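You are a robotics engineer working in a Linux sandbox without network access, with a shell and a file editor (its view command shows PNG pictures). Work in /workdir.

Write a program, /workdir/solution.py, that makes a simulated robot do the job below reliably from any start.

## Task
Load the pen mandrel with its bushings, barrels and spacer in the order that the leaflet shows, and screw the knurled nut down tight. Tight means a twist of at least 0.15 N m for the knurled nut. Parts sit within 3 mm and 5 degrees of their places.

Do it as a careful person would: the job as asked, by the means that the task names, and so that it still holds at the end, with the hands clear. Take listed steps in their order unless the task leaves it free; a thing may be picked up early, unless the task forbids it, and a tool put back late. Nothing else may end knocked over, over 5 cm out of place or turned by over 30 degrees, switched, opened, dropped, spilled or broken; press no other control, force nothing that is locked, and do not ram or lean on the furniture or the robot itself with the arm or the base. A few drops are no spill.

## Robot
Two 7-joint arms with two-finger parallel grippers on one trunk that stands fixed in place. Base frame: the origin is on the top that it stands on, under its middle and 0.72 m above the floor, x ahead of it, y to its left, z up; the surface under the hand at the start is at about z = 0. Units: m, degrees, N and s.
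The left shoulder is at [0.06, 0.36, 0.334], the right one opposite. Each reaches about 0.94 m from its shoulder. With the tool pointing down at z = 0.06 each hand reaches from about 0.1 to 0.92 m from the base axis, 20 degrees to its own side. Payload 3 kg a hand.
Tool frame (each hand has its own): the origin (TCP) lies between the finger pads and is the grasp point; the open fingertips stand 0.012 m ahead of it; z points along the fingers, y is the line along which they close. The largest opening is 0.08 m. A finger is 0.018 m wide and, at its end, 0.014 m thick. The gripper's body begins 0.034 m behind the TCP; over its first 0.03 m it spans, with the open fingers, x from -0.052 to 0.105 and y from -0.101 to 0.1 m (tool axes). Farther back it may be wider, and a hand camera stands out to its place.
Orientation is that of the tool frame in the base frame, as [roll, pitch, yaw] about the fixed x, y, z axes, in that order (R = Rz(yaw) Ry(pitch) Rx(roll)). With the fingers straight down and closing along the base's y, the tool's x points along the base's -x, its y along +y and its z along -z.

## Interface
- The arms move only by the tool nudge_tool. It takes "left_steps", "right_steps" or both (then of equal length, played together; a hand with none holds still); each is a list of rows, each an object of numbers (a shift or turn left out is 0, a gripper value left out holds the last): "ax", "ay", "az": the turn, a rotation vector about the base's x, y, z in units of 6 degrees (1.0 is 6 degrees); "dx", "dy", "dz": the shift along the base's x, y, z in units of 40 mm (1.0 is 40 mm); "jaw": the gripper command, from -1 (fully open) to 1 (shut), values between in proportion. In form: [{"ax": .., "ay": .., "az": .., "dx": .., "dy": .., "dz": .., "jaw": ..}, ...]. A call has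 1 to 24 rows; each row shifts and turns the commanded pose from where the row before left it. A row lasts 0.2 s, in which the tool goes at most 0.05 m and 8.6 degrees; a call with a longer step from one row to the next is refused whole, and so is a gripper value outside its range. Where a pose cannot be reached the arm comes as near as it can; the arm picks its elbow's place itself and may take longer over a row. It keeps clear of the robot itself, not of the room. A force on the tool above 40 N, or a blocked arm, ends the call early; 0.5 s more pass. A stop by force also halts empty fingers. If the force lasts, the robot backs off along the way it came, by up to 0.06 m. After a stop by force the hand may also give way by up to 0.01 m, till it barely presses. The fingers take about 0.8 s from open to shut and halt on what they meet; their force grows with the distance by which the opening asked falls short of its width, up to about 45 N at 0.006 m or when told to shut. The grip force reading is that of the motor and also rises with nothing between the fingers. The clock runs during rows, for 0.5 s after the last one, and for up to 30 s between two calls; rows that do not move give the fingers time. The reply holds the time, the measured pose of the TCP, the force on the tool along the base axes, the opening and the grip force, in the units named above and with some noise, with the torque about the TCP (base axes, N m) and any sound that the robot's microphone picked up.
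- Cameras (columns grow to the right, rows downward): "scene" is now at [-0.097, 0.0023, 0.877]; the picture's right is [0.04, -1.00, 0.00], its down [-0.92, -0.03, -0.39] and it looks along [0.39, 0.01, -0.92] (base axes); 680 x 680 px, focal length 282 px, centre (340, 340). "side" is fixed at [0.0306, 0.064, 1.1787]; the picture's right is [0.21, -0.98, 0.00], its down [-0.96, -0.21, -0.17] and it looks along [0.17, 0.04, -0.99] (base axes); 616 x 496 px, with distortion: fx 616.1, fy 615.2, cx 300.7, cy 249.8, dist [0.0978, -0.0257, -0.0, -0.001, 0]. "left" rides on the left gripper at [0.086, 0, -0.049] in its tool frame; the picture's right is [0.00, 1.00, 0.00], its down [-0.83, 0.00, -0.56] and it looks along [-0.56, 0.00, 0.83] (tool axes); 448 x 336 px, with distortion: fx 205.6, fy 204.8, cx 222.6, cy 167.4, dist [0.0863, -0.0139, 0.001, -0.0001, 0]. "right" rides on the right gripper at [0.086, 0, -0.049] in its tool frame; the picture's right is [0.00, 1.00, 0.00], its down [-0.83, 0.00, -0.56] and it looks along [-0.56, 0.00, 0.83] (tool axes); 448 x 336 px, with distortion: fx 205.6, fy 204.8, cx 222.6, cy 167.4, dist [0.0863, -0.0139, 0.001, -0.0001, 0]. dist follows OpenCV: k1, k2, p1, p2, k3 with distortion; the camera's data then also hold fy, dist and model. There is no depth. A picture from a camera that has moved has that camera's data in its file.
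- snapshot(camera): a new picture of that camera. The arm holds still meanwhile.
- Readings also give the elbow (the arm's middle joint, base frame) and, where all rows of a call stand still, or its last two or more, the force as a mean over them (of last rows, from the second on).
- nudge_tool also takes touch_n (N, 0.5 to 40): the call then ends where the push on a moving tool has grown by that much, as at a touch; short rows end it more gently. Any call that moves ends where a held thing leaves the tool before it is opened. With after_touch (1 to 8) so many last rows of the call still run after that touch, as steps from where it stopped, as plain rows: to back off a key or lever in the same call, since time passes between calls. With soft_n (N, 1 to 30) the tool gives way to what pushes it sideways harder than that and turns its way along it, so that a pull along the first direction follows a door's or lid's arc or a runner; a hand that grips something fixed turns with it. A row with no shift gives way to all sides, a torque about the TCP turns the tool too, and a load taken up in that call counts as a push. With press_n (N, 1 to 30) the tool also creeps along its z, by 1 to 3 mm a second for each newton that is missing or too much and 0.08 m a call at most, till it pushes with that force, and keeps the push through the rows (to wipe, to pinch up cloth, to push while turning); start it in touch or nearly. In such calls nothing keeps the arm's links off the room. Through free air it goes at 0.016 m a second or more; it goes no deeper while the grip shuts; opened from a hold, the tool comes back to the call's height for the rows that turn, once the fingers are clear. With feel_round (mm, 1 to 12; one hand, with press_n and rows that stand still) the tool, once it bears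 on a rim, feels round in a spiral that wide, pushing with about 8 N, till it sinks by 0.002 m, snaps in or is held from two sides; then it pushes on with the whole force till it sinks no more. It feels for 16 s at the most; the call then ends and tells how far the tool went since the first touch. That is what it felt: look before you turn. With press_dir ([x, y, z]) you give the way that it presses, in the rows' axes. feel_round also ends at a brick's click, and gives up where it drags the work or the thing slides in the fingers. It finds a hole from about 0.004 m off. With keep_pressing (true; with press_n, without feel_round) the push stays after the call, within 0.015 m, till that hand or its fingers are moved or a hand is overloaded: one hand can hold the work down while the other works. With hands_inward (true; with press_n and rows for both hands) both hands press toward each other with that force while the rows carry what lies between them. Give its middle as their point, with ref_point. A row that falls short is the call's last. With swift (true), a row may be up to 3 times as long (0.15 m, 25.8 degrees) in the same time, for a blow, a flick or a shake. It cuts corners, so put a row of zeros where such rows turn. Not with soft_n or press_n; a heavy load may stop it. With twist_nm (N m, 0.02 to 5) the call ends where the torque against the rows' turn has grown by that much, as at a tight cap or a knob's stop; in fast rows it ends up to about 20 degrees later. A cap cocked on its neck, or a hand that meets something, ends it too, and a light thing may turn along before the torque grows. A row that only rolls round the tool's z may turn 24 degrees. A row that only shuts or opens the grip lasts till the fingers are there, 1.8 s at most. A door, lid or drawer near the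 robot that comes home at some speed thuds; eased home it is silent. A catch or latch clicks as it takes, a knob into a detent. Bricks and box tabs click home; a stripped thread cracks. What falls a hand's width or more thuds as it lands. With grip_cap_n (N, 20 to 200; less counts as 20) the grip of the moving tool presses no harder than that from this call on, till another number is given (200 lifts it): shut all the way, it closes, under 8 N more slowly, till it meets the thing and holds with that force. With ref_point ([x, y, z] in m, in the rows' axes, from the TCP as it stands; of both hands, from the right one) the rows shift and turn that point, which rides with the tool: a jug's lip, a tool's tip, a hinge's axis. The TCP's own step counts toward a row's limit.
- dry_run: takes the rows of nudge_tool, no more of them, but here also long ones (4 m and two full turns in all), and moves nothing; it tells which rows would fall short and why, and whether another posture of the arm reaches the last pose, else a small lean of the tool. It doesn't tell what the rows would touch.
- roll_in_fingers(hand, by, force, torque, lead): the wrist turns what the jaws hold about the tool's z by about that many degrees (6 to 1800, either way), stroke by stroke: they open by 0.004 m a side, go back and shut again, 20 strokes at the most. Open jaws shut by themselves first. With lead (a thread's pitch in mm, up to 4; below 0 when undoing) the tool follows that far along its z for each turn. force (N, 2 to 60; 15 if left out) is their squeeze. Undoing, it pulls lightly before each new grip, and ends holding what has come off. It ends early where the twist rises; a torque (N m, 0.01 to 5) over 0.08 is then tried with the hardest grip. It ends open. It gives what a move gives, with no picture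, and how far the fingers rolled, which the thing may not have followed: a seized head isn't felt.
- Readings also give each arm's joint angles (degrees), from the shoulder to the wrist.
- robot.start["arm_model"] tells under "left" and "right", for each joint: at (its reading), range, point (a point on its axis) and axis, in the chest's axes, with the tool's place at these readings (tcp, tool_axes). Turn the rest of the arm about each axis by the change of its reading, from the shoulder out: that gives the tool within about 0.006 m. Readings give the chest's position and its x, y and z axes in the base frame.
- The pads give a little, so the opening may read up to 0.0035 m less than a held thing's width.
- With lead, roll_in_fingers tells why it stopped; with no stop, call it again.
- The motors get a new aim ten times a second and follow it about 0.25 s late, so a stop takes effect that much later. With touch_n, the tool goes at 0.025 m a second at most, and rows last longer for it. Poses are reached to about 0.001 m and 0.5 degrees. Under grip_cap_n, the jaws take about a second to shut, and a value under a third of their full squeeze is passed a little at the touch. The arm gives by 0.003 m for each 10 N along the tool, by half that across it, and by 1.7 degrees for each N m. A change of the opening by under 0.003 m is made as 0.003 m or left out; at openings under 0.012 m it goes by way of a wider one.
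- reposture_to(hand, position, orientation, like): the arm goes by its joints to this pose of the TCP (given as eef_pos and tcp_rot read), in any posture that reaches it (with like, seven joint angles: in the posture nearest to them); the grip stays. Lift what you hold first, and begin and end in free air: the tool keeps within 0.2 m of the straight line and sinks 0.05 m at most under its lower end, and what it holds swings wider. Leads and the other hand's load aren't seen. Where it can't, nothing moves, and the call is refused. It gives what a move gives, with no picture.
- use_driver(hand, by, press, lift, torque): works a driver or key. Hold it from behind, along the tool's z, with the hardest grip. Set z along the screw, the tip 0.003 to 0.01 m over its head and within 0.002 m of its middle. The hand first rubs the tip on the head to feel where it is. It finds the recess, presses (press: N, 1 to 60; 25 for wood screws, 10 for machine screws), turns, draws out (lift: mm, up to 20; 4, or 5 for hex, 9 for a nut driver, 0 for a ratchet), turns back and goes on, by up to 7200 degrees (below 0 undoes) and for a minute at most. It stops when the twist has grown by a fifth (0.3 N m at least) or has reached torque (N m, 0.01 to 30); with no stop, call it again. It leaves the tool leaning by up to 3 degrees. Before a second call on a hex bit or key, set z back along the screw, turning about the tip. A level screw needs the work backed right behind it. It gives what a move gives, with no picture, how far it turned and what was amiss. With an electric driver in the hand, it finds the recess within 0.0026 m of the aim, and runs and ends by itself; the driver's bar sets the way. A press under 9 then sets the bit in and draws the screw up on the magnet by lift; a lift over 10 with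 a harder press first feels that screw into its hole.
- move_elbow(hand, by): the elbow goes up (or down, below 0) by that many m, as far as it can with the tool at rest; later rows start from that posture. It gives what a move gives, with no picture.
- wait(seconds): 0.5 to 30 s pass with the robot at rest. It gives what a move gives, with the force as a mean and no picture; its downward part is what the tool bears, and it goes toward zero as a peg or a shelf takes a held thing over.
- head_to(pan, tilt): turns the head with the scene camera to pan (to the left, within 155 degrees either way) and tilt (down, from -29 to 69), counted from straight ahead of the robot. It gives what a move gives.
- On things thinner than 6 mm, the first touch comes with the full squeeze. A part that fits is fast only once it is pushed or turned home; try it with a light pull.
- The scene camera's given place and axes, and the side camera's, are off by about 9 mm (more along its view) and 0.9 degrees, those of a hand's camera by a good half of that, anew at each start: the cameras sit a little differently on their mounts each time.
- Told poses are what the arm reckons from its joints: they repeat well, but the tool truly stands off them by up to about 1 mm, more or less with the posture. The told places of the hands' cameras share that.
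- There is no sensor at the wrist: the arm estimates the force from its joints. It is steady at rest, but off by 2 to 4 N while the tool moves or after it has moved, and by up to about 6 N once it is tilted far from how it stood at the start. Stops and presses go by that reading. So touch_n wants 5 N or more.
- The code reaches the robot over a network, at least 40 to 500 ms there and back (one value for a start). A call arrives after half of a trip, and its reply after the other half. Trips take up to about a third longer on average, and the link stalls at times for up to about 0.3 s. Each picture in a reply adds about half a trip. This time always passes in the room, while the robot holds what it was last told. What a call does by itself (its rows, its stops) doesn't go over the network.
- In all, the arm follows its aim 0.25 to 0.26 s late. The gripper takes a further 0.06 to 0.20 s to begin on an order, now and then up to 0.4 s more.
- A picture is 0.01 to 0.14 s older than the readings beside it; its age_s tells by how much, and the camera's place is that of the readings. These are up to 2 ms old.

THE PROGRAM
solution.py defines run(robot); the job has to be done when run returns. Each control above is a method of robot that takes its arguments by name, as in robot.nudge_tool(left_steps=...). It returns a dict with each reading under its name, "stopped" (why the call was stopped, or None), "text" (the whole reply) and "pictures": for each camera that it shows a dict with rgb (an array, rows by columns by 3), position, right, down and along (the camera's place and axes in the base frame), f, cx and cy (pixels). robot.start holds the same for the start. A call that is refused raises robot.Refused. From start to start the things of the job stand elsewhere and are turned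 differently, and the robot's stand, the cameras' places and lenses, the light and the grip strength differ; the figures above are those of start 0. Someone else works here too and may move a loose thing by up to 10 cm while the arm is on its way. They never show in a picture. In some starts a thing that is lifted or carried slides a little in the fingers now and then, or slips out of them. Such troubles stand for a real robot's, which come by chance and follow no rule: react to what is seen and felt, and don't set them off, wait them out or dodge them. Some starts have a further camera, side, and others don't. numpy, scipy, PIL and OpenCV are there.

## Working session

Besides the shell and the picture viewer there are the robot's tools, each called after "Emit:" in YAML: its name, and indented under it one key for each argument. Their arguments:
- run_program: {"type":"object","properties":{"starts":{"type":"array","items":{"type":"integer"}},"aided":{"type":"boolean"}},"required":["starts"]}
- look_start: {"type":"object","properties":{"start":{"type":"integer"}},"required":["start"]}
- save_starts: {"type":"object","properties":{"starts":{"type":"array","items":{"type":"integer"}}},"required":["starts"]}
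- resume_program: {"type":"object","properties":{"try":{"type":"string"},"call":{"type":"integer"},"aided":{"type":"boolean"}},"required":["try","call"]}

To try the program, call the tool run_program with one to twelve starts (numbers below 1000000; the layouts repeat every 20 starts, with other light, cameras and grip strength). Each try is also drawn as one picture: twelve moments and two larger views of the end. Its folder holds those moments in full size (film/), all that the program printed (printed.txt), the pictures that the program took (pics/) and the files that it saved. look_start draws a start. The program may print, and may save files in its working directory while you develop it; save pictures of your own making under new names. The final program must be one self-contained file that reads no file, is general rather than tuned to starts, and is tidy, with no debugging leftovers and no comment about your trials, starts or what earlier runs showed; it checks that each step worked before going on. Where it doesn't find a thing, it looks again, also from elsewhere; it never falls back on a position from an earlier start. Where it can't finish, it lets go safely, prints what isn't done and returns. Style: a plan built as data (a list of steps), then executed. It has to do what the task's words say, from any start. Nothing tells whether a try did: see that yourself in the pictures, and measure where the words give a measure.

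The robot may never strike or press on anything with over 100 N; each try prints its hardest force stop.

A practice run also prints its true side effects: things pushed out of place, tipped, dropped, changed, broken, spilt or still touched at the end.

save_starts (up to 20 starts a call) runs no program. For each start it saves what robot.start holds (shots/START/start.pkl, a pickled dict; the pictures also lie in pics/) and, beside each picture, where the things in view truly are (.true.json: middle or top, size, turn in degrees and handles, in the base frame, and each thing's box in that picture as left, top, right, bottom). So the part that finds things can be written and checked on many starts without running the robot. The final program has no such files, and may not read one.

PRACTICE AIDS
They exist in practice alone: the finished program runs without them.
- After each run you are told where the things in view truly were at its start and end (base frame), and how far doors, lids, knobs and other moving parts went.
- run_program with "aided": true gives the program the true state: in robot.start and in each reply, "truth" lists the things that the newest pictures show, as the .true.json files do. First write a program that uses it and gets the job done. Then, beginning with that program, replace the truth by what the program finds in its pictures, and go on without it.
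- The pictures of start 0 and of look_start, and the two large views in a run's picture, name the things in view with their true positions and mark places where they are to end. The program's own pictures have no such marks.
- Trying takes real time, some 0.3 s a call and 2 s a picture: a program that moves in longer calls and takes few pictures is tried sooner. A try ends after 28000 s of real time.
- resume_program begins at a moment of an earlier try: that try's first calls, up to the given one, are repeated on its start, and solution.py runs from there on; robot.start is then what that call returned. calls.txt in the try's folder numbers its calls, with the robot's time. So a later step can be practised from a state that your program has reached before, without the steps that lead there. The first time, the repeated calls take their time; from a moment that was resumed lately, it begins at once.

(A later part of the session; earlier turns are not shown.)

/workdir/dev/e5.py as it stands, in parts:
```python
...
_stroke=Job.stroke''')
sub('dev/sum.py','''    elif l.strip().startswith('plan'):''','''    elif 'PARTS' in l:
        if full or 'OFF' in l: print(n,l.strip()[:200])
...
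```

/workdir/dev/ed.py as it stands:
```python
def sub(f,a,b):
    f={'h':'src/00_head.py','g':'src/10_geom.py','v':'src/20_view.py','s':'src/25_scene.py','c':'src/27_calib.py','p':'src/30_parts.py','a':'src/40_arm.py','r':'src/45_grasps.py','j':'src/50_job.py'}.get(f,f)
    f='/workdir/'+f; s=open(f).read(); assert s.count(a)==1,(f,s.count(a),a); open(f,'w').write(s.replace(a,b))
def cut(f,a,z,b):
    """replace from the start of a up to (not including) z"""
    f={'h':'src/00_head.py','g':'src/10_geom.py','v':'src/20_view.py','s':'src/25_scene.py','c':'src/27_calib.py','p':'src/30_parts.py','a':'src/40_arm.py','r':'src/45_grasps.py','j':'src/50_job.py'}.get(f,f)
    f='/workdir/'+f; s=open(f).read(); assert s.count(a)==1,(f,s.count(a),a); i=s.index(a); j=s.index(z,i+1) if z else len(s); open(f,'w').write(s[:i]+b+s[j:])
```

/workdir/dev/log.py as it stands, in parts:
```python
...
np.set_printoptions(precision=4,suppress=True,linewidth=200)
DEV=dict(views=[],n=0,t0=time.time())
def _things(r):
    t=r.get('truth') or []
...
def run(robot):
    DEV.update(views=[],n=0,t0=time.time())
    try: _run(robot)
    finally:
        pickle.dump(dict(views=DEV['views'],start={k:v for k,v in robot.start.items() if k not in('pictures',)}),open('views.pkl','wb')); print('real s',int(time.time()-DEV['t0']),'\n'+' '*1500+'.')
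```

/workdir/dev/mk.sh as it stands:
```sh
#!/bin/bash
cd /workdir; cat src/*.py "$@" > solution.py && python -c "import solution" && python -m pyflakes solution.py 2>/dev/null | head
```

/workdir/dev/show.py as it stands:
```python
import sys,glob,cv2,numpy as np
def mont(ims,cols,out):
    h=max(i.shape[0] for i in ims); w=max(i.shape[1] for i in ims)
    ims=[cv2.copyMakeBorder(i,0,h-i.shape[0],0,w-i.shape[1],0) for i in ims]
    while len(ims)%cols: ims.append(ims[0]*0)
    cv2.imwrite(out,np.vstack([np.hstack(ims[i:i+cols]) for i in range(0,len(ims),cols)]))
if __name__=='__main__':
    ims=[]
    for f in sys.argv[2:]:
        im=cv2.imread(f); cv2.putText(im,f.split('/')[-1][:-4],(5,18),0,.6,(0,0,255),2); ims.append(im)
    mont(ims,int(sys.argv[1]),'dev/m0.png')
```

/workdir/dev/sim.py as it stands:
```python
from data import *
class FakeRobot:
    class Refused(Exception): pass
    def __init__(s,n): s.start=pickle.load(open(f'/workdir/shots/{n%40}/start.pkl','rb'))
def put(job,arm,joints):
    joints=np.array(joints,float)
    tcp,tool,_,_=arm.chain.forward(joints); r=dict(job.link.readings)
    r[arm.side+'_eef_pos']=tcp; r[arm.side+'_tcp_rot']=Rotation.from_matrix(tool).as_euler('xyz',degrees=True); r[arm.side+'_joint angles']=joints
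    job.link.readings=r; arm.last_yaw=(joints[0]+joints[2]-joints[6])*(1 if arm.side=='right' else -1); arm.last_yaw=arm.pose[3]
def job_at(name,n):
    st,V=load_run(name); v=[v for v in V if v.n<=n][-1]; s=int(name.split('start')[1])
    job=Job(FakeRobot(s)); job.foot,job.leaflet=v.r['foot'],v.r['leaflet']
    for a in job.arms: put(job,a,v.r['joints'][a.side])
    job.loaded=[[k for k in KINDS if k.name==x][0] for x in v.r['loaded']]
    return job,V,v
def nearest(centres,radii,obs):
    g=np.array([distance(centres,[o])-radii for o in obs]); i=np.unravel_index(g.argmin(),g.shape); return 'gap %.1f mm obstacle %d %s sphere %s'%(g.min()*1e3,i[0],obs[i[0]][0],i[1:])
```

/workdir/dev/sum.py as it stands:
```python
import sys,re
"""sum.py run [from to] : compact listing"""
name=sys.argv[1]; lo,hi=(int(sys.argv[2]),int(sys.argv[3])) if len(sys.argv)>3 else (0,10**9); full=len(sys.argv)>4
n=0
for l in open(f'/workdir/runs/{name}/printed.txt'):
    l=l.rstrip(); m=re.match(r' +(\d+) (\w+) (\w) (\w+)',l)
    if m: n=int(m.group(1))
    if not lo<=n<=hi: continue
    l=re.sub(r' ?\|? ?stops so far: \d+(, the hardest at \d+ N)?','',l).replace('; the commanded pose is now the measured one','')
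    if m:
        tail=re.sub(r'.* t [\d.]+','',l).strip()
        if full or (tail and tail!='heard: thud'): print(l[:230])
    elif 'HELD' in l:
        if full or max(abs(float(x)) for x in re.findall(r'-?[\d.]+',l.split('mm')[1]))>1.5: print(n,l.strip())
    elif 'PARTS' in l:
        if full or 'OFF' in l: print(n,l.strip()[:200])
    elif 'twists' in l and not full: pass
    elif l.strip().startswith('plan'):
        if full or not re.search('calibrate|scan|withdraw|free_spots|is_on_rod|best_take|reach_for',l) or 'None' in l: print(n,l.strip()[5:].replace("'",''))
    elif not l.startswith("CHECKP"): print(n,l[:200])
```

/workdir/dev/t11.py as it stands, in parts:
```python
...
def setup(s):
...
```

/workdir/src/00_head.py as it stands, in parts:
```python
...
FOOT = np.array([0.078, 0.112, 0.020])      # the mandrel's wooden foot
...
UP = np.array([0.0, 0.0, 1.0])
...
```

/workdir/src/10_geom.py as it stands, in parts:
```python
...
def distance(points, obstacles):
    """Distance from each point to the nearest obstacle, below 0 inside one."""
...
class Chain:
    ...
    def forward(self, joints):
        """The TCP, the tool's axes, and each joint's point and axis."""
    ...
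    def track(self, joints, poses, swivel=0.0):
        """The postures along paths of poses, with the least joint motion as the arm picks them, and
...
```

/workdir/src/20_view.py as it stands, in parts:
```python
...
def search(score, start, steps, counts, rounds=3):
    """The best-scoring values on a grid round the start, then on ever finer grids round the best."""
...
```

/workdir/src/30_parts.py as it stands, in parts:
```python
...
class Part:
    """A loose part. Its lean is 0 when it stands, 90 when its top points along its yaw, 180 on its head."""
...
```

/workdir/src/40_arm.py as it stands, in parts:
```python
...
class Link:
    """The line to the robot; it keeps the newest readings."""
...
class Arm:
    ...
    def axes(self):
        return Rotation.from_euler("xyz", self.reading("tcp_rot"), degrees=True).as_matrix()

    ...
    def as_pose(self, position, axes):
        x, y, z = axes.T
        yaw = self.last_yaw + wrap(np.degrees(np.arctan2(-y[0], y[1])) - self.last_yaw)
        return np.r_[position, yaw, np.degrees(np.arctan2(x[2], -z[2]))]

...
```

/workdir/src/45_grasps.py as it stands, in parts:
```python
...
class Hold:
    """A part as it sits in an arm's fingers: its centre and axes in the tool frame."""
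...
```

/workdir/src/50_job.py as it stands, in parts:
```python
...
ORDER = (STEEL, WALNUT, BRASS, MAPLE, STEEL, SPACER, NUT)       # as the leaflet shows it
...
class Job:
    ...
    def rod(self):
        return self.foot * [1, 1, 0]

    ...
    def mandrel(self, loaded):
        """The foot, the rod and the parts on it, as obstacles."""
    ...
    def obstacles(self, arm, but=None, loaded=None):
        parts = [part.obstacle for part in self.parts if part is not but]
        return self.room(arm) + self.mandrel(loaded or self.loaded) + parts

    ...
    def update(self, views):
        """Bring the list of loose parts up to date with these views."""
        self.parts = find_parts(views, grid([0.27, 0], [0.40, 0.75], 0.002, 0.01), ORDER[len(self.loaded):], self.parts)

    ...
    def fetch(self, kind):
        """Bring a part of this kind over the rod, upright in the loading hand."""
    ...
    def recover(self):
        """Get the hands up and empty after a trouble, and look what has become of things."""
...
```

```bash
cd /workdir && cat > dev/mc.py <<'E'
"""kinematic Monte Carlo: a part lies at a random place; can it be brought over the rod?  mc.py first last"""
import sys; sys.path.insert(0,'/workdir/dev')
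from sim import *
from t11 import setup
def setj(arm,j):
    tcp,tool,_,_=arm.chain.forward(j); r=dict(arm.link.readings)
    r[arm.side+'_eef_pos']=tcp; r[arm.side+'_tcp_rot']=Rotation.from_matrix(tool).as_euler('xyz',degrees=True); r[arm.side+'_joint angles']=j
    arm.link.readings=r
def play(self,positions,attitudes,**o):
    for p,a in zip(positions,attitudes):
        pose=self.as_pose(p,a); j,sp=self.chain.track(self.joints,np.array([pose,pose])); setj(self,j[-1]); self.last_yaw=pose[3]
        if sp[-1]<-1: self.aim=self.position,self.axes; return 'SIM limit %.0f'%sp[-1]
    self.aim=positions[-1],attitudes[-1]
def swivel(self,posture):
    if np.abs(posture-self.joints).max()>4: setj(self,self.chain.track(posture,np.array([self.pose]*3))[0][-1])
W={}
def set_opening(self,o):
    r=dict(self.link.readings); r[self.side+'_gripper_width']=o if o else W['part'].kind.width-.001; self.link.readings=r
Arm.play,Arm.swivel,Arm.set_opening,Arm.look=play,swivel,set_opening,lambda s:None
Job.look=lambda s,a:None; Job.update=lambda s,v:None; Job.seek=lambda s,f:None; Hold.has_slid=lambda s:False
Link.call=lambda s,*a,**k:{}
def follow(s,p,v): W['part']=p; return p
Job.follow=follow
_pick=Job.pick
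def pick(s,t):
    W['log'].append('%s%s%d/t%d/g%d'%('' if t.for_rod else '*',t.arm.side[0],t.reach.merit,t.reach.pose[4],t.reach.clearance*1e3)+('' if t.part.kind is W['kind'] else '(other)')); _pick(s,t)
Job.pick=pick
def case(seed):
    rng=np.random.default_rng(seed); s=int(rng.integers(20)); job=setup(s); k=int(rng.integers(7)); kind=ORDER[k]
    for a in job.arms: a.aim=a.position,a.axes
    for x in ORDER[:k+1]:
        c=[p for p in job.parts if p.kind is x]
        if c: job.parts.remove(c[0]); old=c[0]
        else: old=Part(x,job.rod+[.1,0,0])
    job.loaded=list(ORDER[:k]); lean=int(rng.choice([0,90,90,180] if kind.hub else [0,90]))
    while True:
        f=rng.choice([0,1,rng.random()]); xy=old.centre*f+job.rod*(1-f)+rng.normal(0,rng.choice([.03,.06,.15]),3)
        floor=FOOT[2] if distance(xy*[1,1,0]+.01*UP,job.mandrel([])[:1])<0 else 0
        p=Part(kind,np.r_[xy[:2],floor+(kind.width if lean==90 else kind.height)/2],rng.uniform(-180,180),lean)
        core=p.centre+np.outer([-.4,0,.4],p.axes[:,2])*kind.height
        obs=job.obstacles(job.arms[0])
        if -.1<xy[0]<.62 and abs(xy[1])<.55 and distance(core,obs).min()>kind.width/2-.001: break
    job.parts.append(p); W.update(log=[],kind=kind); t0=time.time(); ok=False
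    for attempt in range(4):
        try:
            if attempt: job.recover()
            job.fetch(kind); ok=True; break
        except Trouble as e: W['log'].append('!'+str(e)[-38:])
    print(seed,'ok  ' if ok else 'FAIL','L%d'%s,job.rod[:2],k,kind.name.split()[-2 if kind.square or k in(0,2,4) else -1],(p.centre*1e3).round().astype(int),'yaw %d lean %d'%(p.yaw,lean),' '.join(W['log']),'%ds'%(time.time()-t0),flush=True)
    return job
if __name__=='__main__':
    for seed in (range(int(sys.argv[1]),int(sys.argv[2])) if len(sys.argv)==3 else map(int,sys.argv[1].split(','))): case(seed)
E
export OMP_NUM_THREADS=1 OPENBLAS_NUM_THREADS=1; timeout 500 python dev/mc.py 0 12; cat dev/data.py | head -20
```

```text
0 FAIL L17 [0.25 0.15] 4 steel [234 161  26] yaw 82 lean 90 !neither hand reaches the steel bushing !neither hand reaches the steel bushing !neither hand reaches the steel bushing !neither hand reaches the steel bushing 5s
1 ok   L9 [0.25 0.15] 3 maple [397 234  10] yaw -32 lean 90 *r-50/t5/g28 *r-19/t40/g19 r0/t0/g36 23s
2 ok   L16 [0.25 0.15] 1 walnut [358 219  26] yaw -160 lean 0 r-4/t10/g25 0s
3 ok   L16 [0.25 0.15] 0 steel [182 118   7] yaw -122 lean 0 r-8/t0/g16 1s
4 ok   L14 [0.2 0. ] 6 nut [ 166 -115    7] yaw -2 lean 180 *r-36/t-30/g7 *l-40/t-30/g7 r-1/t0/g40 87s
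5 ok   L13 [0.25 0.15] 5 spacer [271  83   6] yaw -163 lean 0 r-32/t-5/g4 3s
6 ok   L8 [0.25 0.15] 3 maple [269 166  30] yaw -61 lean 90 *r-61/t-40/g4 r0/t0/g46 6s
7 ok   L18 [0.25 0.15] 4 steel [ 224 -247    6] yaw 115 lean 90 *l-39/t-30/g7 r0/t0/g45 10s
8 ok   L14 [0.2 0. ] 2 brass [83 56  6] yaw -45 lean 0 r-28/t-30/g5 4s
9 ok   L8 [0.25 0.15] 6 nut [422  82   7] yaw 150 lean 180 *r-36/t-30/g7 *r-37/t-30/g7 r0/t0/g45 76s
10 ok   L15 [ 0.2  -0.05] 6 nut [ 313 -314   12] yaw 146 lean 90 *l-43/t-30/g7 l0/t0/g44 12s
11 ok   L2 [0.25 0.15] 0 steel [274  16   6] yaw -133 lean 90 r0/t0/g34 10s
import sys,pickle,glob,types,time
sys.path.insert(0,'/workdir/dev')
exec(''.join(open(f).read() for f in sorted(glob.glob('/workdir/src/*.py'))))
from show import mont
np.set_printoptions(precision=3,suppress=True,linewidth=190)
def load_run(name):
    d=pickle.load(open(f'/workdir/runs/{name}/views.pkl','rb')); out=[]
    for r in d['views']:
        pic=dict(r['pic'],rgb=cv2.imdecode(r['png'],1))
        arm=types.SimpleNamespace(position=r['tcp'],camera_axes=r['camera_axes'],camera_place=r['camera_place'],opening=r['opening'],mount=r['mount'])
        v=View(pic,arm); v.r=r; v.side=r['side']; v.n=r['n']; v.who=r['who']; v.truth=r['truth']; out.append(v)
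    return d['start'],out
def true_parts(things,low=.035):
    out=[]
    for t in things:
        k=[k for k in KINDS if k.name in t['name']]
        if k and t['centre'][2]<low: out.append(Part(k[0],np.array(t['centre']),t['yaw'],float(t['tilt'])))
    return out
def crop(v,p,half=.02,size=150):
    c=v.project(p); d=(p-v.place)@v.axes[:,2]; s=half*v.focal[0]/d
```

```bash
cd /workdir && export OMP_NUM_THREADS=1 OPENBLAS_NUM_THREADS=1; mkdir -p dev/mc; nohup nice -n 19 python dev/mc.py 12 200 > dev/mc/a.txt 2>&1 &
cd /workdir; sed -i "s/,'\\\\n'+' '\*1500+'.')/,'\\\\n'+'\\\\t'*1500+'.')/" dev/log.py; tail -2 dev/log.py; dev/mk.sh dev/log.py
```

```text
    finally:
        pickle.dump(dict(views=DEV['views'],start={k:v for k,v in robot.start.items() if k not in('pictures',)}),open('views.pkl','wb')); print('real s',int(time.time()-DEV['t0']),'\n'+'\t'*1500+'.')
```

Emit:
run_program:
  starts: [3,1,2,5,6,7,8,9]
  aided: true

```text
start 3: the program ran to its end; ended at 448 s after 234 calls; force stops 0; side effects: none; picture: runs/034_start3/film.png
truly, at the start (base frame, m): steel bushing middle [0.223, 0.164, 0.007], turned -77.0 degrees; long walnut barrel middle [0.12, -0.224, 0.027], turned 32.0 degrees; brass bushing middle [0.301, 0.042, 0.006], turned 175.0 degrees; short maple barrel middle [0.15, 0.26, 0.021], turned 148.0 degrees; steel bushing middle [0.279, -0.192, 0.007], turned -22.0 degrees; mandrel spacer middle [0.465, -0.129, 0.006], turned -173.0 degrees; knurled nut middle [0.111, -0.066, 0.007], turned -10.0 degrees; ash turning square middle [0.605, -0.22, 0.62], turned -85.0 degrees; cedar turning square middle [0.605, -0.14, 0.62], turned -88.0 degrees; cherry turning square middle [0.605, 0.03, 0.62], turned -94.0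 degrees; oak turning square middle [0.605, -0.05, 0.62], turned -91.0 degrees; pen mandrel leaflet middle [0.533, 0.129, 0.133], turned -79.0 degrees
truly, at the end (base frame, m): steel bushing middle [0.223, 0.164, 0.007], turned -77.0 degrees; long walnut barrel middle [0.2, 0.0, 0.075], turned 4.0 degrees; brass bushing middle [0.2, 0.0, 0.107], turned 129.0 degrees; short maple barrel middle [0.097, 0.232, 0.011], turned -50.0 degrees; steel bushing middle [0.2, 0.0, 0.041], turned -26.0 degrees; mandrel spacer middle [0.465, -0.129, 0.006], turned -173.0 degrees; knurled nut middle [0.111, -0.066, 0.007], turned -10.0 degrees; ash turning square middle [0.605, -0.22, 0.62], turned -85.0 degrees
 F [0.4, -0.3, -0.4] Tz 0.24 w 0.08 t 437.4 
      PARTS ['maple [96, 232, 10] lean 90 s 1.59'] missing []
      plan left best_take 231 None 0.1s
      plan right best_take 231 None 0.1s
      plan left best_take 7245 None 1.8s
      plan right best_take 7245 None 1.2s
Could not load the short maple barrel: neither hand reaches the short maple barrel.
  231 wait r recover [380.1, -499.9, 379.8] [179.9, 0.0, 156.0] F [0.5, -0.3, -0.5] Tz 0.23 w 0.08 t 442.8 
      PARTS ['maple [96, 232, 10] lean 90 s 1.59'] missing []
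      plan left withdraw 1 ([0.38, 0.5, 0.38, 24.0, 0.0], 'gap 14 merit -8') 0.1s
  233 nudg l withdraw [379.7, 500.1, 379.4] [180.0, 0.3, -155.7] F [-0.9, -0.5, -0.1] Tz 0.07 w 0.034 t 446.7 
  234 repo l withdraw [380.1, 499.6, 379.5] [179.9, 0.2, -155.8] F [-1.4, -0.7, -0.2] Tz 0.03 w 0.034 t 448.2 
Not done: load the short maple barrel; load the steel bushing; load the spacer; start the nut on the thread; screw the nut down tight; take the hands clear.
real s 537 
																																																																																																																																																																																																																																																																																																																																																																																																																																																																																																																																																																																																																																																																																																																																																																																																																																																																																																																																																																																																																																																																																																																																																																																																																																																																																																																																																																																																																																																																																																																																																												.

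start 1: the program ran to its end; ended at 1044 s after 518 calls; force stops 0; side effects: none; picture: runs/034_start1/film.png
truly, at the start (base frame, m): steel bushing middle [0.221, 0.095, 0.007], turned 120.0 degrees; long walnut barrel middle [0.252, -0.184, 0.027], turned -16.0 degrees; brass bushing middle [0.207, -0.113, 0.006], turned -118.0 degrees; short maple barrel middle [0.149, 0.195, 0.021], turned 140.0 degrees; steel bushing middle [0.322, -0.18, 0.007], turned -118.0 degrees; mandrel spacer middle [0.144, -0.18, 0.006], turned 37.0 degrees; knurled nut middle [0.305, -0.219, 0.007], turned 180.0 degrees; ash turning square middle [0.605, -0.22, 0.62], turned -85.0 degrees; cherry turning square middle [0.605, 0.03, 0.62], turned -94.0 degrees; oak turning square middle [0.605, -0.05, 0.62], turned -91.0 degrees; cedar turning square middle [0.605, -0.14, 0.62], turned -88.0 degrees; pen mandrel leaflet middle [0.571, -0.113, 0.133], turned -91.0 degrees
truly, at the end (base frame, m): steel bushing middle [0.2, 0.0, 0.041], turned 175.0 degrees; long walnut barrel middle [0.2, 0.0, 0.074], turned -89.0 degrees; brass bushing middle [0.2, 0.0, 0.107], turned -169.0 degrees; short maple barrel middle [0.2, 0.0, 0.133], turned 90.0 degrees; steel bushing middle [0.2, 0.0, 0.161], turned -143.0 degrees; mandrel spacer middle [0.2, 0.0, 0.174], turned 91.0 degrees; knurled nut middle [0.2, 0.0, 0.187], turned -70.0 degrees; ash turning square middle [0.605, -0.22, 0.62], turned -85.0 degrees
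, 2.3] Tz 0.08 w 0.0228 t 1028.4 
  512 nudg l stroke [200.3, -0.2, 194.6] [-180.0, -0.2, -59.3] F [-0.4, -1.1, 3.4] Tz 0.42 w 0.0228 t 1030.5 
   twists [0.28 0.25 0.   0.1  0.11 0.08 0.42] 24.8 [  79.8  -14.4  -11.8  157.5   -4.9   36.5 -167. ]
  513 nudg l tighten [200.2, -0.2, 194.5] [180.0, -0.2, -59.9] F [0.3, -1.0, 4.0] Tz 0.24 w 0.0367 t 1031.5 
   nut height 0.17859999999999998
  515 nudg l tighten [199.9, 0.5, 255.2] [-180.0, -0.2, -59.8] F [-2.9, -0.5, 2.3] Tz 0.0 w 0.0367 t 1033.2 
STEP take the hands clear
      plan left withdraw 1 ([0.38, 0.5, 0.38, 24.0, 0.0], 'gap 70 merit -0') 0.1s
  516 nudg l withdraw [380.0, 264.1, 327.1] [-180.0, 0.1, 93.0] F [-1.3, 0.2, 1.5] Tz 0.05 w 0.0367 t 1038.6 
  517 nudg l withdraw [379.4, 500.1, 379.8] [-179.9, 0.0, -156.1] F [-1.2, 1.3, 2.5] Tz -0.06 w 0.0367 t 1042.6 
  518 repo l withdraw [379.4, 499.8, 379.5] [-179.9, 0.0, -156.2] F [-2.6, 1.5, 2.2] Tz 0.0 w 0.0367 t 1043.8 
The mandrel is loaded and the nut is tight.
real s 1172 
																																																																																																																																																																																																																																																																																																																																																																																																																																																																																																																																																																																																																																																																																																																																																																																																																																																																																																																																																																																																																																																																																																																																																																																																																																																																																																																																																																																																																																																										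																																																																																																		.

start 2: the program ran to its end; ended at 1051 s after 540 calls; force stops 0; side effects: none; picture: runs/034_start2/film.png
truly, at the start (base frame, m): steel bushing middle [0.319, 0.095, 0.007], turned -22.0 degrees; long walnut barrel middle [0.142, -0.105, 0.027], turned -12.0 degrees; brass bushing middle [0.349, 0.156, 0.006], turned -41.0 degrees; short maple barrel middle [0.2, 0.159, 0.021], turned -95.0 degrees; steel bushing middle [0.405, 0.046, 0.007], turned 46.0 degrees; mandrel spacer middle [0.261, -0.019, 0.006], turned 126.0 degrees; knurled nut middle [0.195, 0.065, 0.007], turned -87.0 degrees; cedar turning square middle [0.655, 0.01, 0.62], turned -88.0 degrees; ash turning square middle [0.655, -0.07, 0.62], turned -85.0 degrees; oak turning square middle [0.655, 0.1, 0.62], turned -91.0 degrees; pen mandrel leaflet middle [0.568, 0.081, 0.133], turned -86.0 degrees; cherry turning square middle [0.655, 0.18, 0.62], turned -94.0 degrees
truly, at the end (base frame, m): steel bushing middle [0.25, 0.15, 0.161], turned -132.0 degrees; long walnut barrel middle [0.25, 0.15, 0.075], turned 4.0 degrees; brass bushing middle [0.25, 0.15, 0.107], turned -177.0 degrees; short maple barrel middle [0.25, 0.15, 0.133], turned -5.0 degrees; steel bushing middle [0.25, 0.15, 0.041], turned 91.0 degrees; mandrel spacer middle [0.25, 0.15, 0.174], turned 135.0 degrees; knurled nut middle [0.25, 0.15, 0.187], turned 59.0 degrees
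55.0] [-179.8, 0.1, 172.9] F [2.1, -1.6, 0.4] Tz 0.1 w 0.0367 t 1037.0 
  534 repo r withdraw [249.7, 149.3, 254.9] [-179.8, 0.1, 172.9] F [2.0, -1.4, 0.6] Tz 0.12 w 0.0367 t 1037.8 
  535 nudg r withdraw [193.8, 64.0, 255.2] [-180.0, 0.0, -110.1] F [1.4, 0.6, -0.2] Tz 0.0 w 0.0367 t 1040.8 
  536 repo r withdraw [194.1, 64.0, 255.1] [-180.0, -0.1, -110.2] F [-0.1, -0.6, -1.4] Tz 0.01 w 0.0367 t 1042.3 
  537 repo r withdraw [194.2, 64.2, 255.2] [179.9, -0.1, -110.3] F [2.5, -1.3, -1.5] Tz 0.06 w 0.0367 t 1043.6 
  538 repo r withdraw [194.0, 64.3, 254.8] [-180.0, -0.1, -110.3] F [0.8, -1.1, 0.5] Tz 0.1 w 0.0367 t 1044.9 
      plan right withdraw 1 ([0.38, -0.5, 0.38, -24.0, 0.0], 'gap 78 merit -0') 0.1s
  539 nudg r withdraw [379.7, -500.0, 380.6] [-179.9, 0.0, 155.9] F [2.0, -1.2, -0.8] Tz -0.02 w 0.0367 t 1049.7 
  540 repo r withdraw [379.8, -500.4, 380.5] [-179.9, 0.0, 156.0] F [1.9, 0.4, -0.7] Tz 0.03 w 0.0367 t 1051.1 
The mandrel is loaded and the nut is tight.
real s 1284 
																																																																																																																																																																																																																																																																																																																																																																																																																																																																																																																																																																																																																																																																																																																																																																																																																																																																																																																																																																																																																																																																																																																																																																																																																																																																																																																																																																																																																																																										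																																																																																																		.

start 5: the program ran to its end; ended at 923 s after 400 calls; force stops 0; side effects: none; picture: runs/034_start5/film.png
truly, at the start (base frame, m): steel bushing middle [0.129, 0.038, 0.007], turned 110.0 degrees; long walnut barrel middle [0.071, -0.074, 0.027], turned -78.0 degrees; brass bushing middle [0.167, 0.192, 0.006], turned 44.0 degrees; short maple barrel middle [0.128, 0.266, 0.021], turned -136.0 degrees; steel bushing middle [0.212, -0.09, 0.007], turned -24.0 degrees; mandrel spacer middle [0.141, -0.132, 0.006], turned 166.0 degrees; knurled nut middle [0.136, -0.034, 0.007], turned 163.0 degrees; pen mandrel leaflet middle [0.53, 0.228, 0.133], turned -84.0 degrees; cherry turning square middle [0.605, 0.13, 0.62], turned -94.0 degrees; ash turning square middle [0.605, -0.12, 0.62], turned -85.0 degrees; oak turning square middle [0.605, 0.05, 0.62], turned -91.0 degrees; cedar turning square middle [0.605, -0.04, 0.62], turned -88.0 degrees
truly, at the end (base frame, m): steel bushing middle [0.2, 0.1, 0.041], turned 125.0 degrees; long walnut barrel middle [0.2, 0.1, 0.075], turned 179.0 degrees; brass bushing middle [0.2, 0.1, 0.107], turned -13.0 degrees; short maple barrel middle [0.128, 0.266, 0.021], turned -136.0 degrees; steel bushing middle [0.212, -0.09, 0.007], turned -24.0 degrees; mandrel spacer middle [0.138, -0.117, 0.006], turned 151.0 degrees; knurled nut middle [0.136, -0.034, 0.007], turned 163.0 degrees; pen mandrel leaflet middle [0.53, 0.228, 0.133], turned -84.0 degrees
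touch_n=12 [135.9, 251.8, 58.8] [-179.7, 30.1, -77.2] F [0.3, 0.0, 1.3] Tz 0.03 w 0.0399 t 909.5 
Could not load the short maple barrel: the right hand did not get where it was sent: it fell short.
  395 wait r recover [135.9, 251.7, 58.8] [-179.7, 30.1, -77.2] F [0.5, -0.1, 1.4] Tz 0.04 w 0.0399 t 912.1 
  396 nudg r rise [147.6, 200.4, 254.2] [179.7, 30.0, -77.6] F [-0.3, 2.2, 0.1] Tz -0.07 w 0.0399 t 914.1 
      plan right withdraw 1 ([0.38, -0.5, 0.38, -24.0, 0.0], 'gap 78 merit -0') 0.1s
  398 nudg r withdraw [380.8, -388.4, 356.9] [179.7, 5.2, 179.3] F [0.0, 1.4, 2.0] Tz 0.0 w 0.0399 t 919.9 
  399 nudg r withdraw [380.4, -500.2, 379.7] [179.8, -0.2, 155.8] F [0.3, 2.1, 1.6] Tz -0.08 w 0.0399 t 921.7 
  400 repo r withdraw [380.1, -500.1, 379.9] [179.8, -0.1, 155.9] F [0.3, 2.3, 1.8] Tz 0.01 w 0.0399 t 922.6 
Not done: load the short maple barrel; load the steel bushing; load the spacer; start the nut on the thread; screw the nut down tight; take the hands clear.
real s 1009 
																																																																																																																																																																																																																																																																																																																																																																																																																																																																																																																																																																																																																																																																																																																																																																																																																																																																																																																																																																																																																																																																																																																																																																																																																																																																																																																																																																																																																																																										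																																																																																																		.

start 6: the program ran to its end; ended at 1020 s after 504 calls; force stops 0; side effects: none; picture: runs/034_start6/film.png
truly, at the start (base frame, m): steel bushing middle [0.172, 0.079, 0.007], turned -114.0 degrees; long walnut barrel middle [0.2, 0.026, 0.027], turned 169.0 degrees; brass bushing middle [0.122, 0.177, 0.006], turned -31.0 degrees; short maple barrel middle [0.173, 0.164, 0.021], turned 83.0 degrees; steel bushing middle [0.104, 0.101, 0.007], turned 57.0 degrees; mandrel spacer middle [0.239, 0.061, 0.006], turned 82.0 degrees; knurled nut middle [0.338, 0.077, 0.007], turned 54.0 degrees; oak turning square middle [0.655, 0.1, 0.62], turned -91.0 degrees; ash turning square middle [0.655, -0.07, 0.62], turned -85.0 degrees; cherry turning square middle [0.655, 0.18, 0.62], turned -94.0 degrees; pen mandrel leaflet middle [0.546, 0.158, 0.133], turned -75.0 degrees
truly, at the end (base frame, m): steel bushing middle [0.25, 0.15, 0.161], turned -87.0 degrees; long walnut barrel middle [0.25, 0.15, 0.075], turned 177.0 degrees; brass bushing middle [0.25, 0.15, 0.107], turned -92.0 degrees; short maple barrel middle [0.25, 0.15, 0.133], turned 177.0 degrees; steel bushing middle [0.25, 0.15, 0.041], turned 76.0 degrees; mandrel spacer middle [0.25, 0.15, 0.174], turned 63.0 degrees; knurled nut middle [0.25, 0.15, 0.187], turned -87.0 degrees
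6.7, 255.1] [-179.9, 0.1, -179.9] F [0.7, -0.5, 0.1] Tz 0.07 w 0.0367 t 1003.2 
  498 repo r withdraw [337.7, 76.8, 254.7] [-179.9, 0.1, -179.9] F [0.4, -0.6, 1.4] Tz 0.0 w 0.0367 t 1005.5 
  499 nudg r withdraw [221.9, 75.4, 254.6] [179.8, 0.1, -110.2] F [2.1, -0.9, 0.3] Tz -0.04 w 0.0367 t 1008.5 
  500 repo r withdraw [222.3, 75.1, 254.2] [179.7, 0.1, -110.3] F [-1.2, -0.2, 1.6] Tz 0.0 w 0.0367 t 1010.1 
  501 repo r withdraw [222.1, 75.3, 255.0] [179.7, 0.1, -110.3] F [-0.4, -1.6, 0.3] Tz 0.03 w 0.0367 t 1011.7 
      plan right withdraw 1 ([0.38, -0.5, 0.38, -24.0, 0.0], 'gap 78 merit -0') 0.1s
  502 nudg r withdraw [379.6, -500.2, 380.4] [179.8, 0.2, 155.9] F [1.5, -0.6, 0.5] Tz 0.02 w 0.0367 t 1016.7 
  503 repo r withdraw [379.7, -500.3, 379.6] [179.9, 0.2, 156.0] F [-1.4, -0.7, 1.2] Tz -0.1 w 0.0367 t 1018.2 
  504 repo r withdraw [379.8, -499.8, 380.1] [179.9, 0.2, 156.0] F [0.6, 0.2, 0.1] Tz -0.02 w 0.0367 t 1019.8 
The mandrel is loaded and the nut is tight.
real s 1108 
																																																																																																																																																																																																																																																																																																																																																																																																																																																																																																																																																																																																																																																																																																																																																																																																																																																																																																																																																																																																																																																																																																																																																																																																																																																																																																																																																																																																																																																										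																																																																																																		.

start 7: the program ran to its end; ended at 776 s after 435 calls; force stops 0; side effects: none; picture: runs/034_start7/film.png
truly, at the start (base frame, m): steel bushing middle [0.374, 0.218, 0.007], turned -140.0 degrees; long walnut barrel middle [0.23, 0.013, 0.027], turned -115.0 degrees; brass bushing middle [0.364, 0.334, 0.006], turned 136.0 degrees; short maple barrel middle [0.271, 0.347, 0.021], turned 56.0 degrees; steel bushing middle [0.26, -0.162, 0.007], turned 63.0 degrees; mandrel spacer middle [0.156, 0.151, 0.006], turned -21.0 degrees; knurled nut middle [0.362, 0.118, 0.007], turned 58.0 degrees; oak turning square middle [0.655, 0.1, 0.62], turned -91.0 degrees; cherry turning square middle [0.655, 0.18, 0.62], turned -94.0 degrees
truly, at the end (base frame, m): steel bushing middle [0.25, 0.15, 0.161], turned -85.0 degrees; long walnut barrel middle [0.25, 0.15, 0.075], turned -89.0 degrees; brass bushing middle [0.25, 0.15, 0.107], turned 77.0 degrees; short maple barrel middle [0.25, 0.15, 0.133], turned 88.0 degrees; steel bushing middle [0.25, 0.15, 0.041], turned 112.0 degrees; mandrel spacer middle [0.25, 0.15, 0.174], turned -85.0 degrees; knurled nut middle [0.25, 0.15, 0.187], turned -108.0 degrees; pen mandrel leaflet middle [0.551, 0.236, 0.133], turned -88.0 degrees
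] [-179.9, -0.2, 171.8] F [-1.1, 1.0, -1.9] Tz -0.03 w 0.0369 t 763.6 
  429 nudg r withdraw [249.9, 149.2, 255.2] [180.0, 0.2, 173.4] F [-1.7, 0.8, -1.4] Tz -0.1 w 0.0369 t 764.5 
  430 repo r withdraw [250.1, 149.2, 255.5] [-180.0, 0.2, 173.3] F [-1.5, -0.2, -0.7] Tz -0.18 w 0.0369 t 766.0 
  431 repo r withdraw [250.2, 149.2, 255.7] [-180.0, 0.3, 173.3] F [-1.2, 0.2, -1.4] Tz -0.18 w 0.0369 t 767.3 
      plan right withdraw 1 ([0.38, -0.5, 0.38, -24.0, 0.0], 'gap 78 merit -0') 0.1s
  432 nudg r withdraw [379.7, -479.7, 374.7] [-179.9, 0.2, 156.9] F [-0.2, 1.2, -1.9] Tz -0.11 w 0.0369 t 772.6 
  433 nudg r withdraw [379.6, -500.4, 380.3] [179.7, 0.0, 156.1] F [0.2, 1.6, -1.5] Tz -0.19 w 0.0369 t 773.6 
  434 repo r withdraw [380.1, -499.4, 379.8] [-179.8, 0.2, 156.1] F [-1.0, 0.4, -0.7] Tz -0.03 w 0.0369 t 774.9 
  435 repo r withdraw [380.0, -500.3, 380.2] [-179.8, 0.2, 156.1] F [-1.1, -0.5, -1.0] Tz -0.05 w 0.0369 t 776.3 
The mandrel is loaded and the nut is tight.
real s 887 
																																																																																																																																																																																																																																																																																																																																																																																																																																																																																																																																																																																																																																																																																																																																																																																																																																																																																																																																																																																																																																																																																																																																																																																																																																																																																																																																																																																																																																																										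																																																																																																		.

start 8: the program ran to its end; ended at 997 s after 501 calls; force stops 0; side effects: none; picture: runs/034_start8/film.png
truly, at the start (base frame, m): steel bushing middle [0.24, 0.238, 0.007], turned -8.0 degrees; long walnut barrel middle [0.175, 0.027, 0.027], turned 55.0 degrees; brass bushing middle [0.178, 0.145, 0.006], turned 95.0 degrees; short maple barrel middle [0.345, 0.174, 0.021], turned 128.0 degrees; steel bushing middle [0.402, 0.042, 0.007], turned 54.0 degrees; mandrel spacer middle [0.189, -0.042, 0.006], turned -72.0 degrees; knurled nut middle [0.351, -0.004, 0.007], turned 142.0 degrees; cedar turning square middle [0.655, 0.01, 0.62], turned -88.0 degrees; ash turning square middle [0.655, -0.07, 0.62], turned -85.0 degrees; pen mandrel leaflet middle [0.554, 0.062, 0.133], turned -86.0 degrees; oak turning square middle [0.655, 0.1, 0.62], turned -91.0 degrees; cherry turning square middle [0.655, 0.18, 0.62], turned -94.0 degrees
truly, at the end (base frame, m): steel bushing middle [0.25, 0.15, 0.161], turned -99.0 degrees; long walnut barrel middle [0.25, 0.15, 0.075], turned 0.0 degrees; brass bushing middle [0.25, 0.15, 0.107], turned 5.0 degrees; short maple barrel middle [0.25, 0.15, 0.133], turned 91.0 degrees; steel bushing middle [0.25, 0.15, 0.041], turned 83.0 degrees; mandrel spacer middle [0.25, 0.15, 0.174], turned -39.0 degrees; knurled nut middle [0.25, 0.15, 0.187], turned -37.0 degrees
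.7, 254.3] [-179.9, 0.0, 172.0] F [-0.2, 0.7, -1.3] Tz 0.01 w 0.0372 t 983.8 
  495 repo r withdraw [248.5, 149.7, 254.3] [-179.9, 0.0, 172.0] F [-0.2, 0.7, -1.3] Tz 0.0 w 0.0372 t 984.7 
  496 nudg r withdraw [350.5, -4.7, 254.6] [179.8, -0.1, -130.2] F [-1.4, -0.4, -0.8] Tz 0.01 w 0.0372 t 987.3 
  497 repo r withdraw [350.3, -4.8, 255.6] [179.8, -0.2, -130.2] F [-1.3, 0.7, -1.0] Tz -0.07 w 0.0372 t 988.8 
  498 repo r withdraw [350.2, -5.0, 255.6] [179.8, -0.2, -130.2] F [0.3, 0.1, -0.4] Tz 0.02 w 0.0372 t 990.0 
      plan right withdraw 1 ([0.38, -0.5, 0.38, -24.0, 0.0], 'gap 78 merit -0') 0.1s
  499 nudg r withdraw [379.4, -500.3, 380.2] [-180.0, 0.1, 155.9] F [-0.3, 1.3, -0.3] Tz 0.01 w 0.0372 t 994.1 
  500 repo r withdraw [379.9, -499.5, 380.2] [180.0, 0.0, 156.0] F [-0.2, 1.4, 0.4] Tz 0.04 w 0.0372 t 995.5 
  501 repo r withdraw [380.0, -499.7, 380.0] [-180.0, 0.0, 155.9] F [-0.8, 1.0, 0.6] Tz -0.03 w 0.0372 t 996.9 
The mandrel is loaded and the nut is tight.
real s 1184 
																																																																																																																																																																																																																																																																																																																																																																																																																																																																																																																																																																																																																																																																																																																																																																																																																																																																																																																																																																																																																																																																																																																																																																																																																																																																																																																																																																																																																																																										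																																																																																																		.

start 9: the program ran to its end; ended at 717 s after 314 calls; force stops 0; side effects: none; picture: runs/034_start9/film.png
truly, at the start (base frame, m): steel bushing middle [0.206, 0.038, 0.007], turned -40.0 degrees; long walnut barrel middle [0.365, 0.328, 0.027], turned 91.0 degrees; brass bushing middle [0.325, 0.151, 0.006], turned -19.0 degrees; short maple barrel middle [0.331, 0.27, 0.021], turned 58.0 degrees; steel bushing middle [0.192, 0.162, 0.007], turned 37.0 degrees; mandrel spacer middle [0.257, 0.302, 0.006], turned 121.0 degrees; knurled nut middle [0.416, 0.072, 0.007], turned -100.0 degrees; cedar turning square middle [0.655, 0.01, 0.62], turned -88.0 degrees; ash turning square middle [0.655, -0.07, 0.62], turned -85.0 degrees; oak turning square middle [0.655, 0.1, 0.62], turned -91.0 degrees; cherry turning square middle [0.655, 0.18, 0.62], turned -94.0 degrees; pen mandrel leaflet middle [0.568, 0.199, 0.133], turned -95.0 degrees
truly, at the end (base frame, m): steel bushing middle [0.25, 0.15, 0.041], turned 7.0 degrees; long walnut barrel middle [0.25, 0.15, 0.074], turned 180.0 degrees; brass bushing middle [0.25, 0.15, 0.107], turned -108.0 degrees; short maple barrel middle [0.25, 0.15, 0.133], turned -179.0 degrees; steel bushing middle [0.192, 0.162, 0.007], turned 37.0 degrees; mandrel spacer middle [0.257, 0.302, 0.006], turned 121.0 degrees; knurled nut middle [0.416, 0.072, 0.007], turned -100.0 degrees
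ng: neither hand reaches the steel bushing.
  308 wait r recover [176.1, 171.7, 254.7] [-179.8, 5.0, 164.2] F [1.0, -1.1, 1.4] Tz 0.02 w 0.0254 t 703.0 
      PARTS ['steel [192, 161, 6] lean 90 s 0.71'] missing []
      plan right withdraw 1 ([0.38, -0.5, 0.38, -24.0, 0.0], 'gap 73 merit -1') 0.1s
  310 nudg r withdraw [380.0, -433.6, 365.4] [179.9, 0.5, 156.8] F [0.0, 1.0, -0.1] Tz -0.05 w 0.0254 t 709.7 
  311 nudg r withdraw [380.3, -500.1, 380.4] [-180.0, 0.0, 156.1] F [0.4, -0.5, 0.2] Tz -0.03 w 0.0254 t 711.5 
  312 repo r withdraw [380.3, -499.7, 379.9] [-179.9, 0.0, 156.1] F [-0.1, -0.7, 1.6] Tz 0.06 w 0.0254 t 713.2 
  313 repo r withdraw [380.3, -499.6, 380.3] [-180.0, 0.0, 156.1] F [-0.7, 0.7, 1.4] Tz 0.04 w 0.0254 t 714.8 
  314 repo r withdraw [379.7, -499.6, 379.8] [-179.9, 0.0, 156.1] F [-1.2, -1.0, 1.6] Tz 0.14 w 0.0254 t 716.5 
Not done: load the steel bushing; load the spacer; start the nut on the thread; screw the nut down tight; take the hands clear.
real s 801 
																																																																																																																																																																																																																																																																																																																																																																																																																																																																																																																																																																																																																																																																																																																																																																																																																																																																																																																																																																																																																																																																																																																																																																																																																																																																																																																																																																																																																																																										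																																																																																																		.
```

```bash
cd /workdir && python - <<'E'
import sys; sys.path.insert(0,'dev')
from ed import *
sub('dev/log.py',"""DEV=dict(views=[],n=0,t0=time.time())
""","""DEV=dict(views=[],n=0,t0=time.time(),out=None)
import builtins
def print(*a):
    builtins.print(*a,file=DEV['out'],flush=True)
""")
sub('dev/log.py',"    DEV.update(views=[],n=0,t0=time.time())","    DEV.update(views=[],n=0,t0=time.time(),out=open('log.txt','w'))")
sub('dev/log.py',""",'\\n'+'\\t'*1500+'.')""",""")
        builtins.print(open('log.txt').read().split('\\n')[-3][:200])""")
sub('dev/sum.py',"for l in open(f'/workdir/runs/{name}/printed.txt'):","import os\nfor l in open([f for f in (f'/workdir/runs/{name}/log.txt',f'/workdir/runs/{name}/printed.txt') if os.path.exists(f)][0]):")
sub('dev/sum.py',"    if not lo<=n<=hi: continue\n","""    if not lo<=n<=hi or not l.strip(' \\t.'): continue
    if not full and (l.startswith('STEP') or 'outline' in l and float(l.split()[1])>.2 or 'held thing left' in l and not m): continue
    l=re.sub(r' F \\[[^]]*\\] Tz \\S+','',l) if not os.environ.get('F') else l
    l=l.replace('the force on the tool changed by as much as was asked','TOUCH').replace('the held thing left the tool','SLIP').replace('did not get where it was sent','...'); l=re.sub(r'stopped in row (\\d+) \\(\\w+ hand\\):',r'row \\1',l)
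""")
sub('dev/sum.py',"if full or (tail and tail!='heard: thud'): print(l[:230])","if full or (tail and tail!='heard: thud' and not ('TOUCH' in tail and re.search('load|start_nut|put_down',l))): print(l[:200])")
sub('dev/sum.py',"if full or not re.search('calibrate|scan|withdraw|free_spots|is_on_rod|best_take|reach_for',l) or 'None' in l:","if (full and 'free_spots' not in l) or not re.search('calibrate|scan|withdraw|free_spots|is_on_rod|best_take|reach_for|choose_spot',l):")
E
for s in 3 5 9 1 2 6 7 8; do echo "== $s"; python dev/sum.py 034_start$s | awk '{k=$0; sub(/^ *[0-9]+ /,"",k); if(k!=p) print; p=k}' | cut -c1-150 | head -24; done; grep -c . dev/mc/a.txt; grep FAIL dev/mc/a.txt | cut -c1-170
```

```text
== 3
122 Could not load the long walnut barrel: the long walnut barrel has moved in the fingers.
138    outline 0.04
  202 nudg l pick [194.0, 233.9, 142.8] [-179.9, -49.7, 148.7] w 0.0 t 368.0 row 6 SLIP
205 Could not load the short maple barrel: neither hand reaches the short maple barrel.
234 Not done: load the short maple barrel; load the steel bushing; load the spacer; start the nut on the thread; screw the nut down tight; take the ha
234 real s 537
== 5
  134 nudg r pick [137.3, -75.7, 186.7] [179.7, -49.9, -179.6] w 0.0 t 281.5 heard: thud | row 8 SLIP
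  149 nudg r pick [150.9, -129.1, 104.1] [179.9, -49.7, -117.9] w 0.0 t 326.3 row 5 SLIP
163 HELD [0.267, -0.112, 0.249] -172.0 90 off model mm [1.3 0.4 1.8]
166 HELD [0.235, 0.099, 0.244] 180.0 179 off model mm [0.6 0.3 1.6]
172 HELD [0.2, 0.1, 0.206] 180.0 180 off model mm [ 1.1 -0.5  1.9]
186    WAY [[  0.166    0.1829   0.1049  80.     -10.    ]
186  [  0.1674   0.1906   0.0149  80.     -10.    ]] [ 24.  24.  25.  26.  27.  27.  27.  28.  27.  26.  25.  24.  23.  22.  21.  20.  20.  19.  19.  
186 Could not load the brass bushing: the right hand's way is not free.
227 Could not load the short maple barrel: the right hand ...: it fell short.
276 Could not load the short maple barrel: the left hand ...: it fell short.
289 Could not load the short maple barrel: the right hand ...: it fell short.
331 Could not load the short maple barrel: the left hand ...: it fell short.
342    WAY [[  0.1347   0.2577   0.033  135.456  -30.    ]
342  [  0.1347   0.2577   0.033  135.456  -30.    ]] [12. 13. 13. 12. 11.  9.  8.  7.  6.  4.  3.  3.  2.  1.  0. -0. -0. -0. -0. -0. -0. -0. -0. -0. 
342 Could not load the short maple barrel: the right hand's way is not free.
355 Could not load the short maple barrel: the right hand ...: it fell short.
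377    WAY [[  0.1557   0.2467   0.076  -31.568   60.    ]
377  [  0.1346   0.2597   0.033  -31.568   60.    ]] [10.  9.  8.  7.  7.  6.  6.  6.  7.  7.  8.  9.  8.  7.  7.  8.  8.  9.  9.  9.  7.  5.  3.  1. 
377 Could not load the short maple barrel: the right hand's way is not free.
394 Could not load the short maple barrel: the right hand ...: it fell short.
400 Not done: load the short maple barrel; load the steel bushing; load the spacer; start the nut on the thread; screw the nut down tight; take the ha
400 real s 1009
== 9
87 Could not make room round the rod: the steel bushing is not as it was last seen.
93 PARTS ['steel [193, 165, 6] lean 90 s 1.23 OFF 3'] missing []
95 PARTS ['steel [194, 166, 6] lean 90 s 1.03 OFF 5'] missing []
97 PARTS ['steel [194, 165, 6] lean 90 s 0.54 OFF 3'] missing []
101 Could not load the steel bushing: the steel bushing has moved in the fingers.
111 PARTS ['steel [191, 168, 6] lean 90 s 1.31 OFF 6'] missing []
114 PARTS ['steel [192, 168, 6] lean 90 s 1.33 OFF 6'] missing []
116 PARTS ['steel [192, 169, 6] lean 90 s 0.98 OFF 7'] missing []
150 Could not load the long walnut barrel: the long walnut barrel has moved in the fingers.
154 HELD [0.298, -0.043, 0.064] -165.0 0 off model mm [ 1.9 -0.2 -2. ]
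160 PARTS ['steel [192, 169, 6] lean 90 s 0.98 OFF 7'] missing []
193 PARTS ['steel [192, 169, 6] lean 90 s 0.98 OFF 7', 'spacer [261, 302, 6] lean 0 s 1.09 OFF 4'] missing []
195 PARTS ['steel [192, 169, 6] lean 90 s 0.98 OFF 7', 'spacer [260, 302, 6] lean 0 s 1.07 OFF 3'] missing []
222 PARTS ['steel [192, 169, 6] lean 90 s 0.98 OFF 7'] missing []
232 Could not load the short maple barrel: the short maple barrel has moved in the fingers.
237 HELD [0.293, -0.045, 0.054] 105.0 0 off model mm [-2.1  1.3  3.1]
243 PARTS ['steel [192, 169, 6] lean 90 s 0.98 OFF 7'] missing []
249    outline 0.03
253 PARTS ['steel [191, 169, 6] lean 90 s 1.21 OFF 7'] missing []
280 Could not load the steel bushing: the steel bushing is not as it was last seen.
282 Could not load the steel bushing: neither hand reaches the steel bushing.
314 Not done: load the steel bushing; load the spacer; start the nut on the thread; screw the nut down tight; take the hands clear.
314 real s 801
== 1
  107 nudg l pick [251.8, -183.6, 179.8] [-180.0, 0.2, 163.4] w 0.0 t 195.2 heard: thud | row 7 SLIP
150 Could not load the brass bushing: the brass bushing has moved in the fingers.
  154 nudg l put_down [352.9, 117.9, 52.5] [179.9, -20.2, 135.1] w 0.0 t 286.4 row 11 SLIP
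  196 nudg l pick [168.8, 178.7, 106.2] [179.8, -40.1, 140.1] w 0.0 t 356.6 row 4 SLIP
238 Could not load the steel bushing: the steel bushing has moved in the fingers.
267 HELD [0.2, 0.0, 0.187] -144.0 0 off model mm [-0.1 -0.3  1.6]
  313 nudg l pick [304.5, -219.0, 255.2] [179.9, 0.1, 109.9] w 0.0 t 550.8 heard: thud | row 12 SLIP
322 Could not start the nut on the thread: the knurled nut is not as it was last seen.
339 HELD [0.425, 0.224, 0.048] 164.0 100 off model mm [-1.6 -0.3  0.4]
513    nut height 0.17859999999999998
518 The mandrel is loaded and the nut is tight.
518 real s 1172
== 2
74 Could not make room round the rod: the short maple barrel is not as it was last seen.
96 HELD [0.35, -0.024, 0.056] -45.0 0 off model mm [-2.   0.6  0. ]
405    nut height 0.178
407 Could not screw the nut down tight: the nut is not down on the spacer.
456    nut height 0.178
458 Could not screw the nut down tight: the nut is not down on the spacer.
506    nut height 0.17959999999999998
540 The mandrel is loaded and the nut is tight.
540 real s 1284
== 6
159 Could not load the short maple barrel: the short maple barrel has moved in the fingers.
164 HELD [0.349, -0.026, 0.056] 135.0 0 off model mm [ 1.5 -0.2  2.1]
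207 Could not load the steel bushing: the steel bushing has moved in the fingers.
  210 nudg r go [336.4, -37.2, 255.5] [-180.0, 9.7, -134.6] w 0.0 t 419.1 heard: thud | row 21 SLIP
  224 nudg r pick [341.6, -37.8, 219.9] [180.0, 0.2, -129.8] w 0.0 t 440.6 heard: thud | row 10 SLIP
480    nut height 0.17959999999999998
504 The mandrel is loaded and the nut is tight.
504 real s 1108
== 7
80 Could not load the steel bushing: the steel bushing has moved in the fingers.
84 HELD [0.314, -0.045, 0.044] 38.0 0 off model mm [ 2.  -0.6 -1.1]
205 Could not load the steel bushing: the steel bushing has moved in the fingers.
227 HELD [0.29, -0.044, 0.247] -98.0 0 off model mm [-0.4 -0.1  1.7]
422    nut height 0.17959999999999998
435 The mandrel is loaded and the nut is tight.
435 real s 887
== 8
86 Could not load the steel bushing: the steel bushing has moved in the fingers.
101    outline 0.05
164 Could not load the brass bushing: the brass bushing has moved in the fingers.
168 HELD [0.271, -0.044, 0.042] -10.0 0 off model mm [ 1.9  0.2 -0.7]
481    nut height 0.179
501 The mandrel is loaded and the nut is tight.
501 real s 1184
76
17 FAIL L14 [0.2 0. ] 5 spacer [-84   3   6] yaw 85 lean 0 !neither hand reaches the spacer !neither hand reaches the spacer !neither hand reaches the spacer !neither han
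31 FAIL L10 [0.25 0.15] 6 nut [273 158  32] yaw -116 lean 90 *l-89/t65/g6 !re is no free spot for the knurled nut !re is no free spot for the knurled nut !re is no free s
41 FAIL L13 [0.25 0.15] 6 nut [198 179   7] yaw 36 lean 180 !neither hand reaches the knurled nut !neither hand reaches the knurled nut !neither hand reaches the knurled 
58 FAIL L10 [0.25 0.15] 2 brass [200 169   8] yaw -130 lean 90 !neither hand reaches the brass bushing !neither hand reaches the brass bushing !neither hand reaches the b
60 FAIL L3 [0.2 0. ] 2 brass [  9 161   6] yaw 176 lean 0 !neither hand reaches the brass bushing !neither hand reaches the brass bushing !neither hand reaches the brass 
74 FAIL L3 [0.2 0. ] 6 nut [ -19 -114   12] yaw 89 lean 90 !neither hand reaches the knurled nut !neither hand reaches the knurled nut !neither hand reaches the knurled n
```

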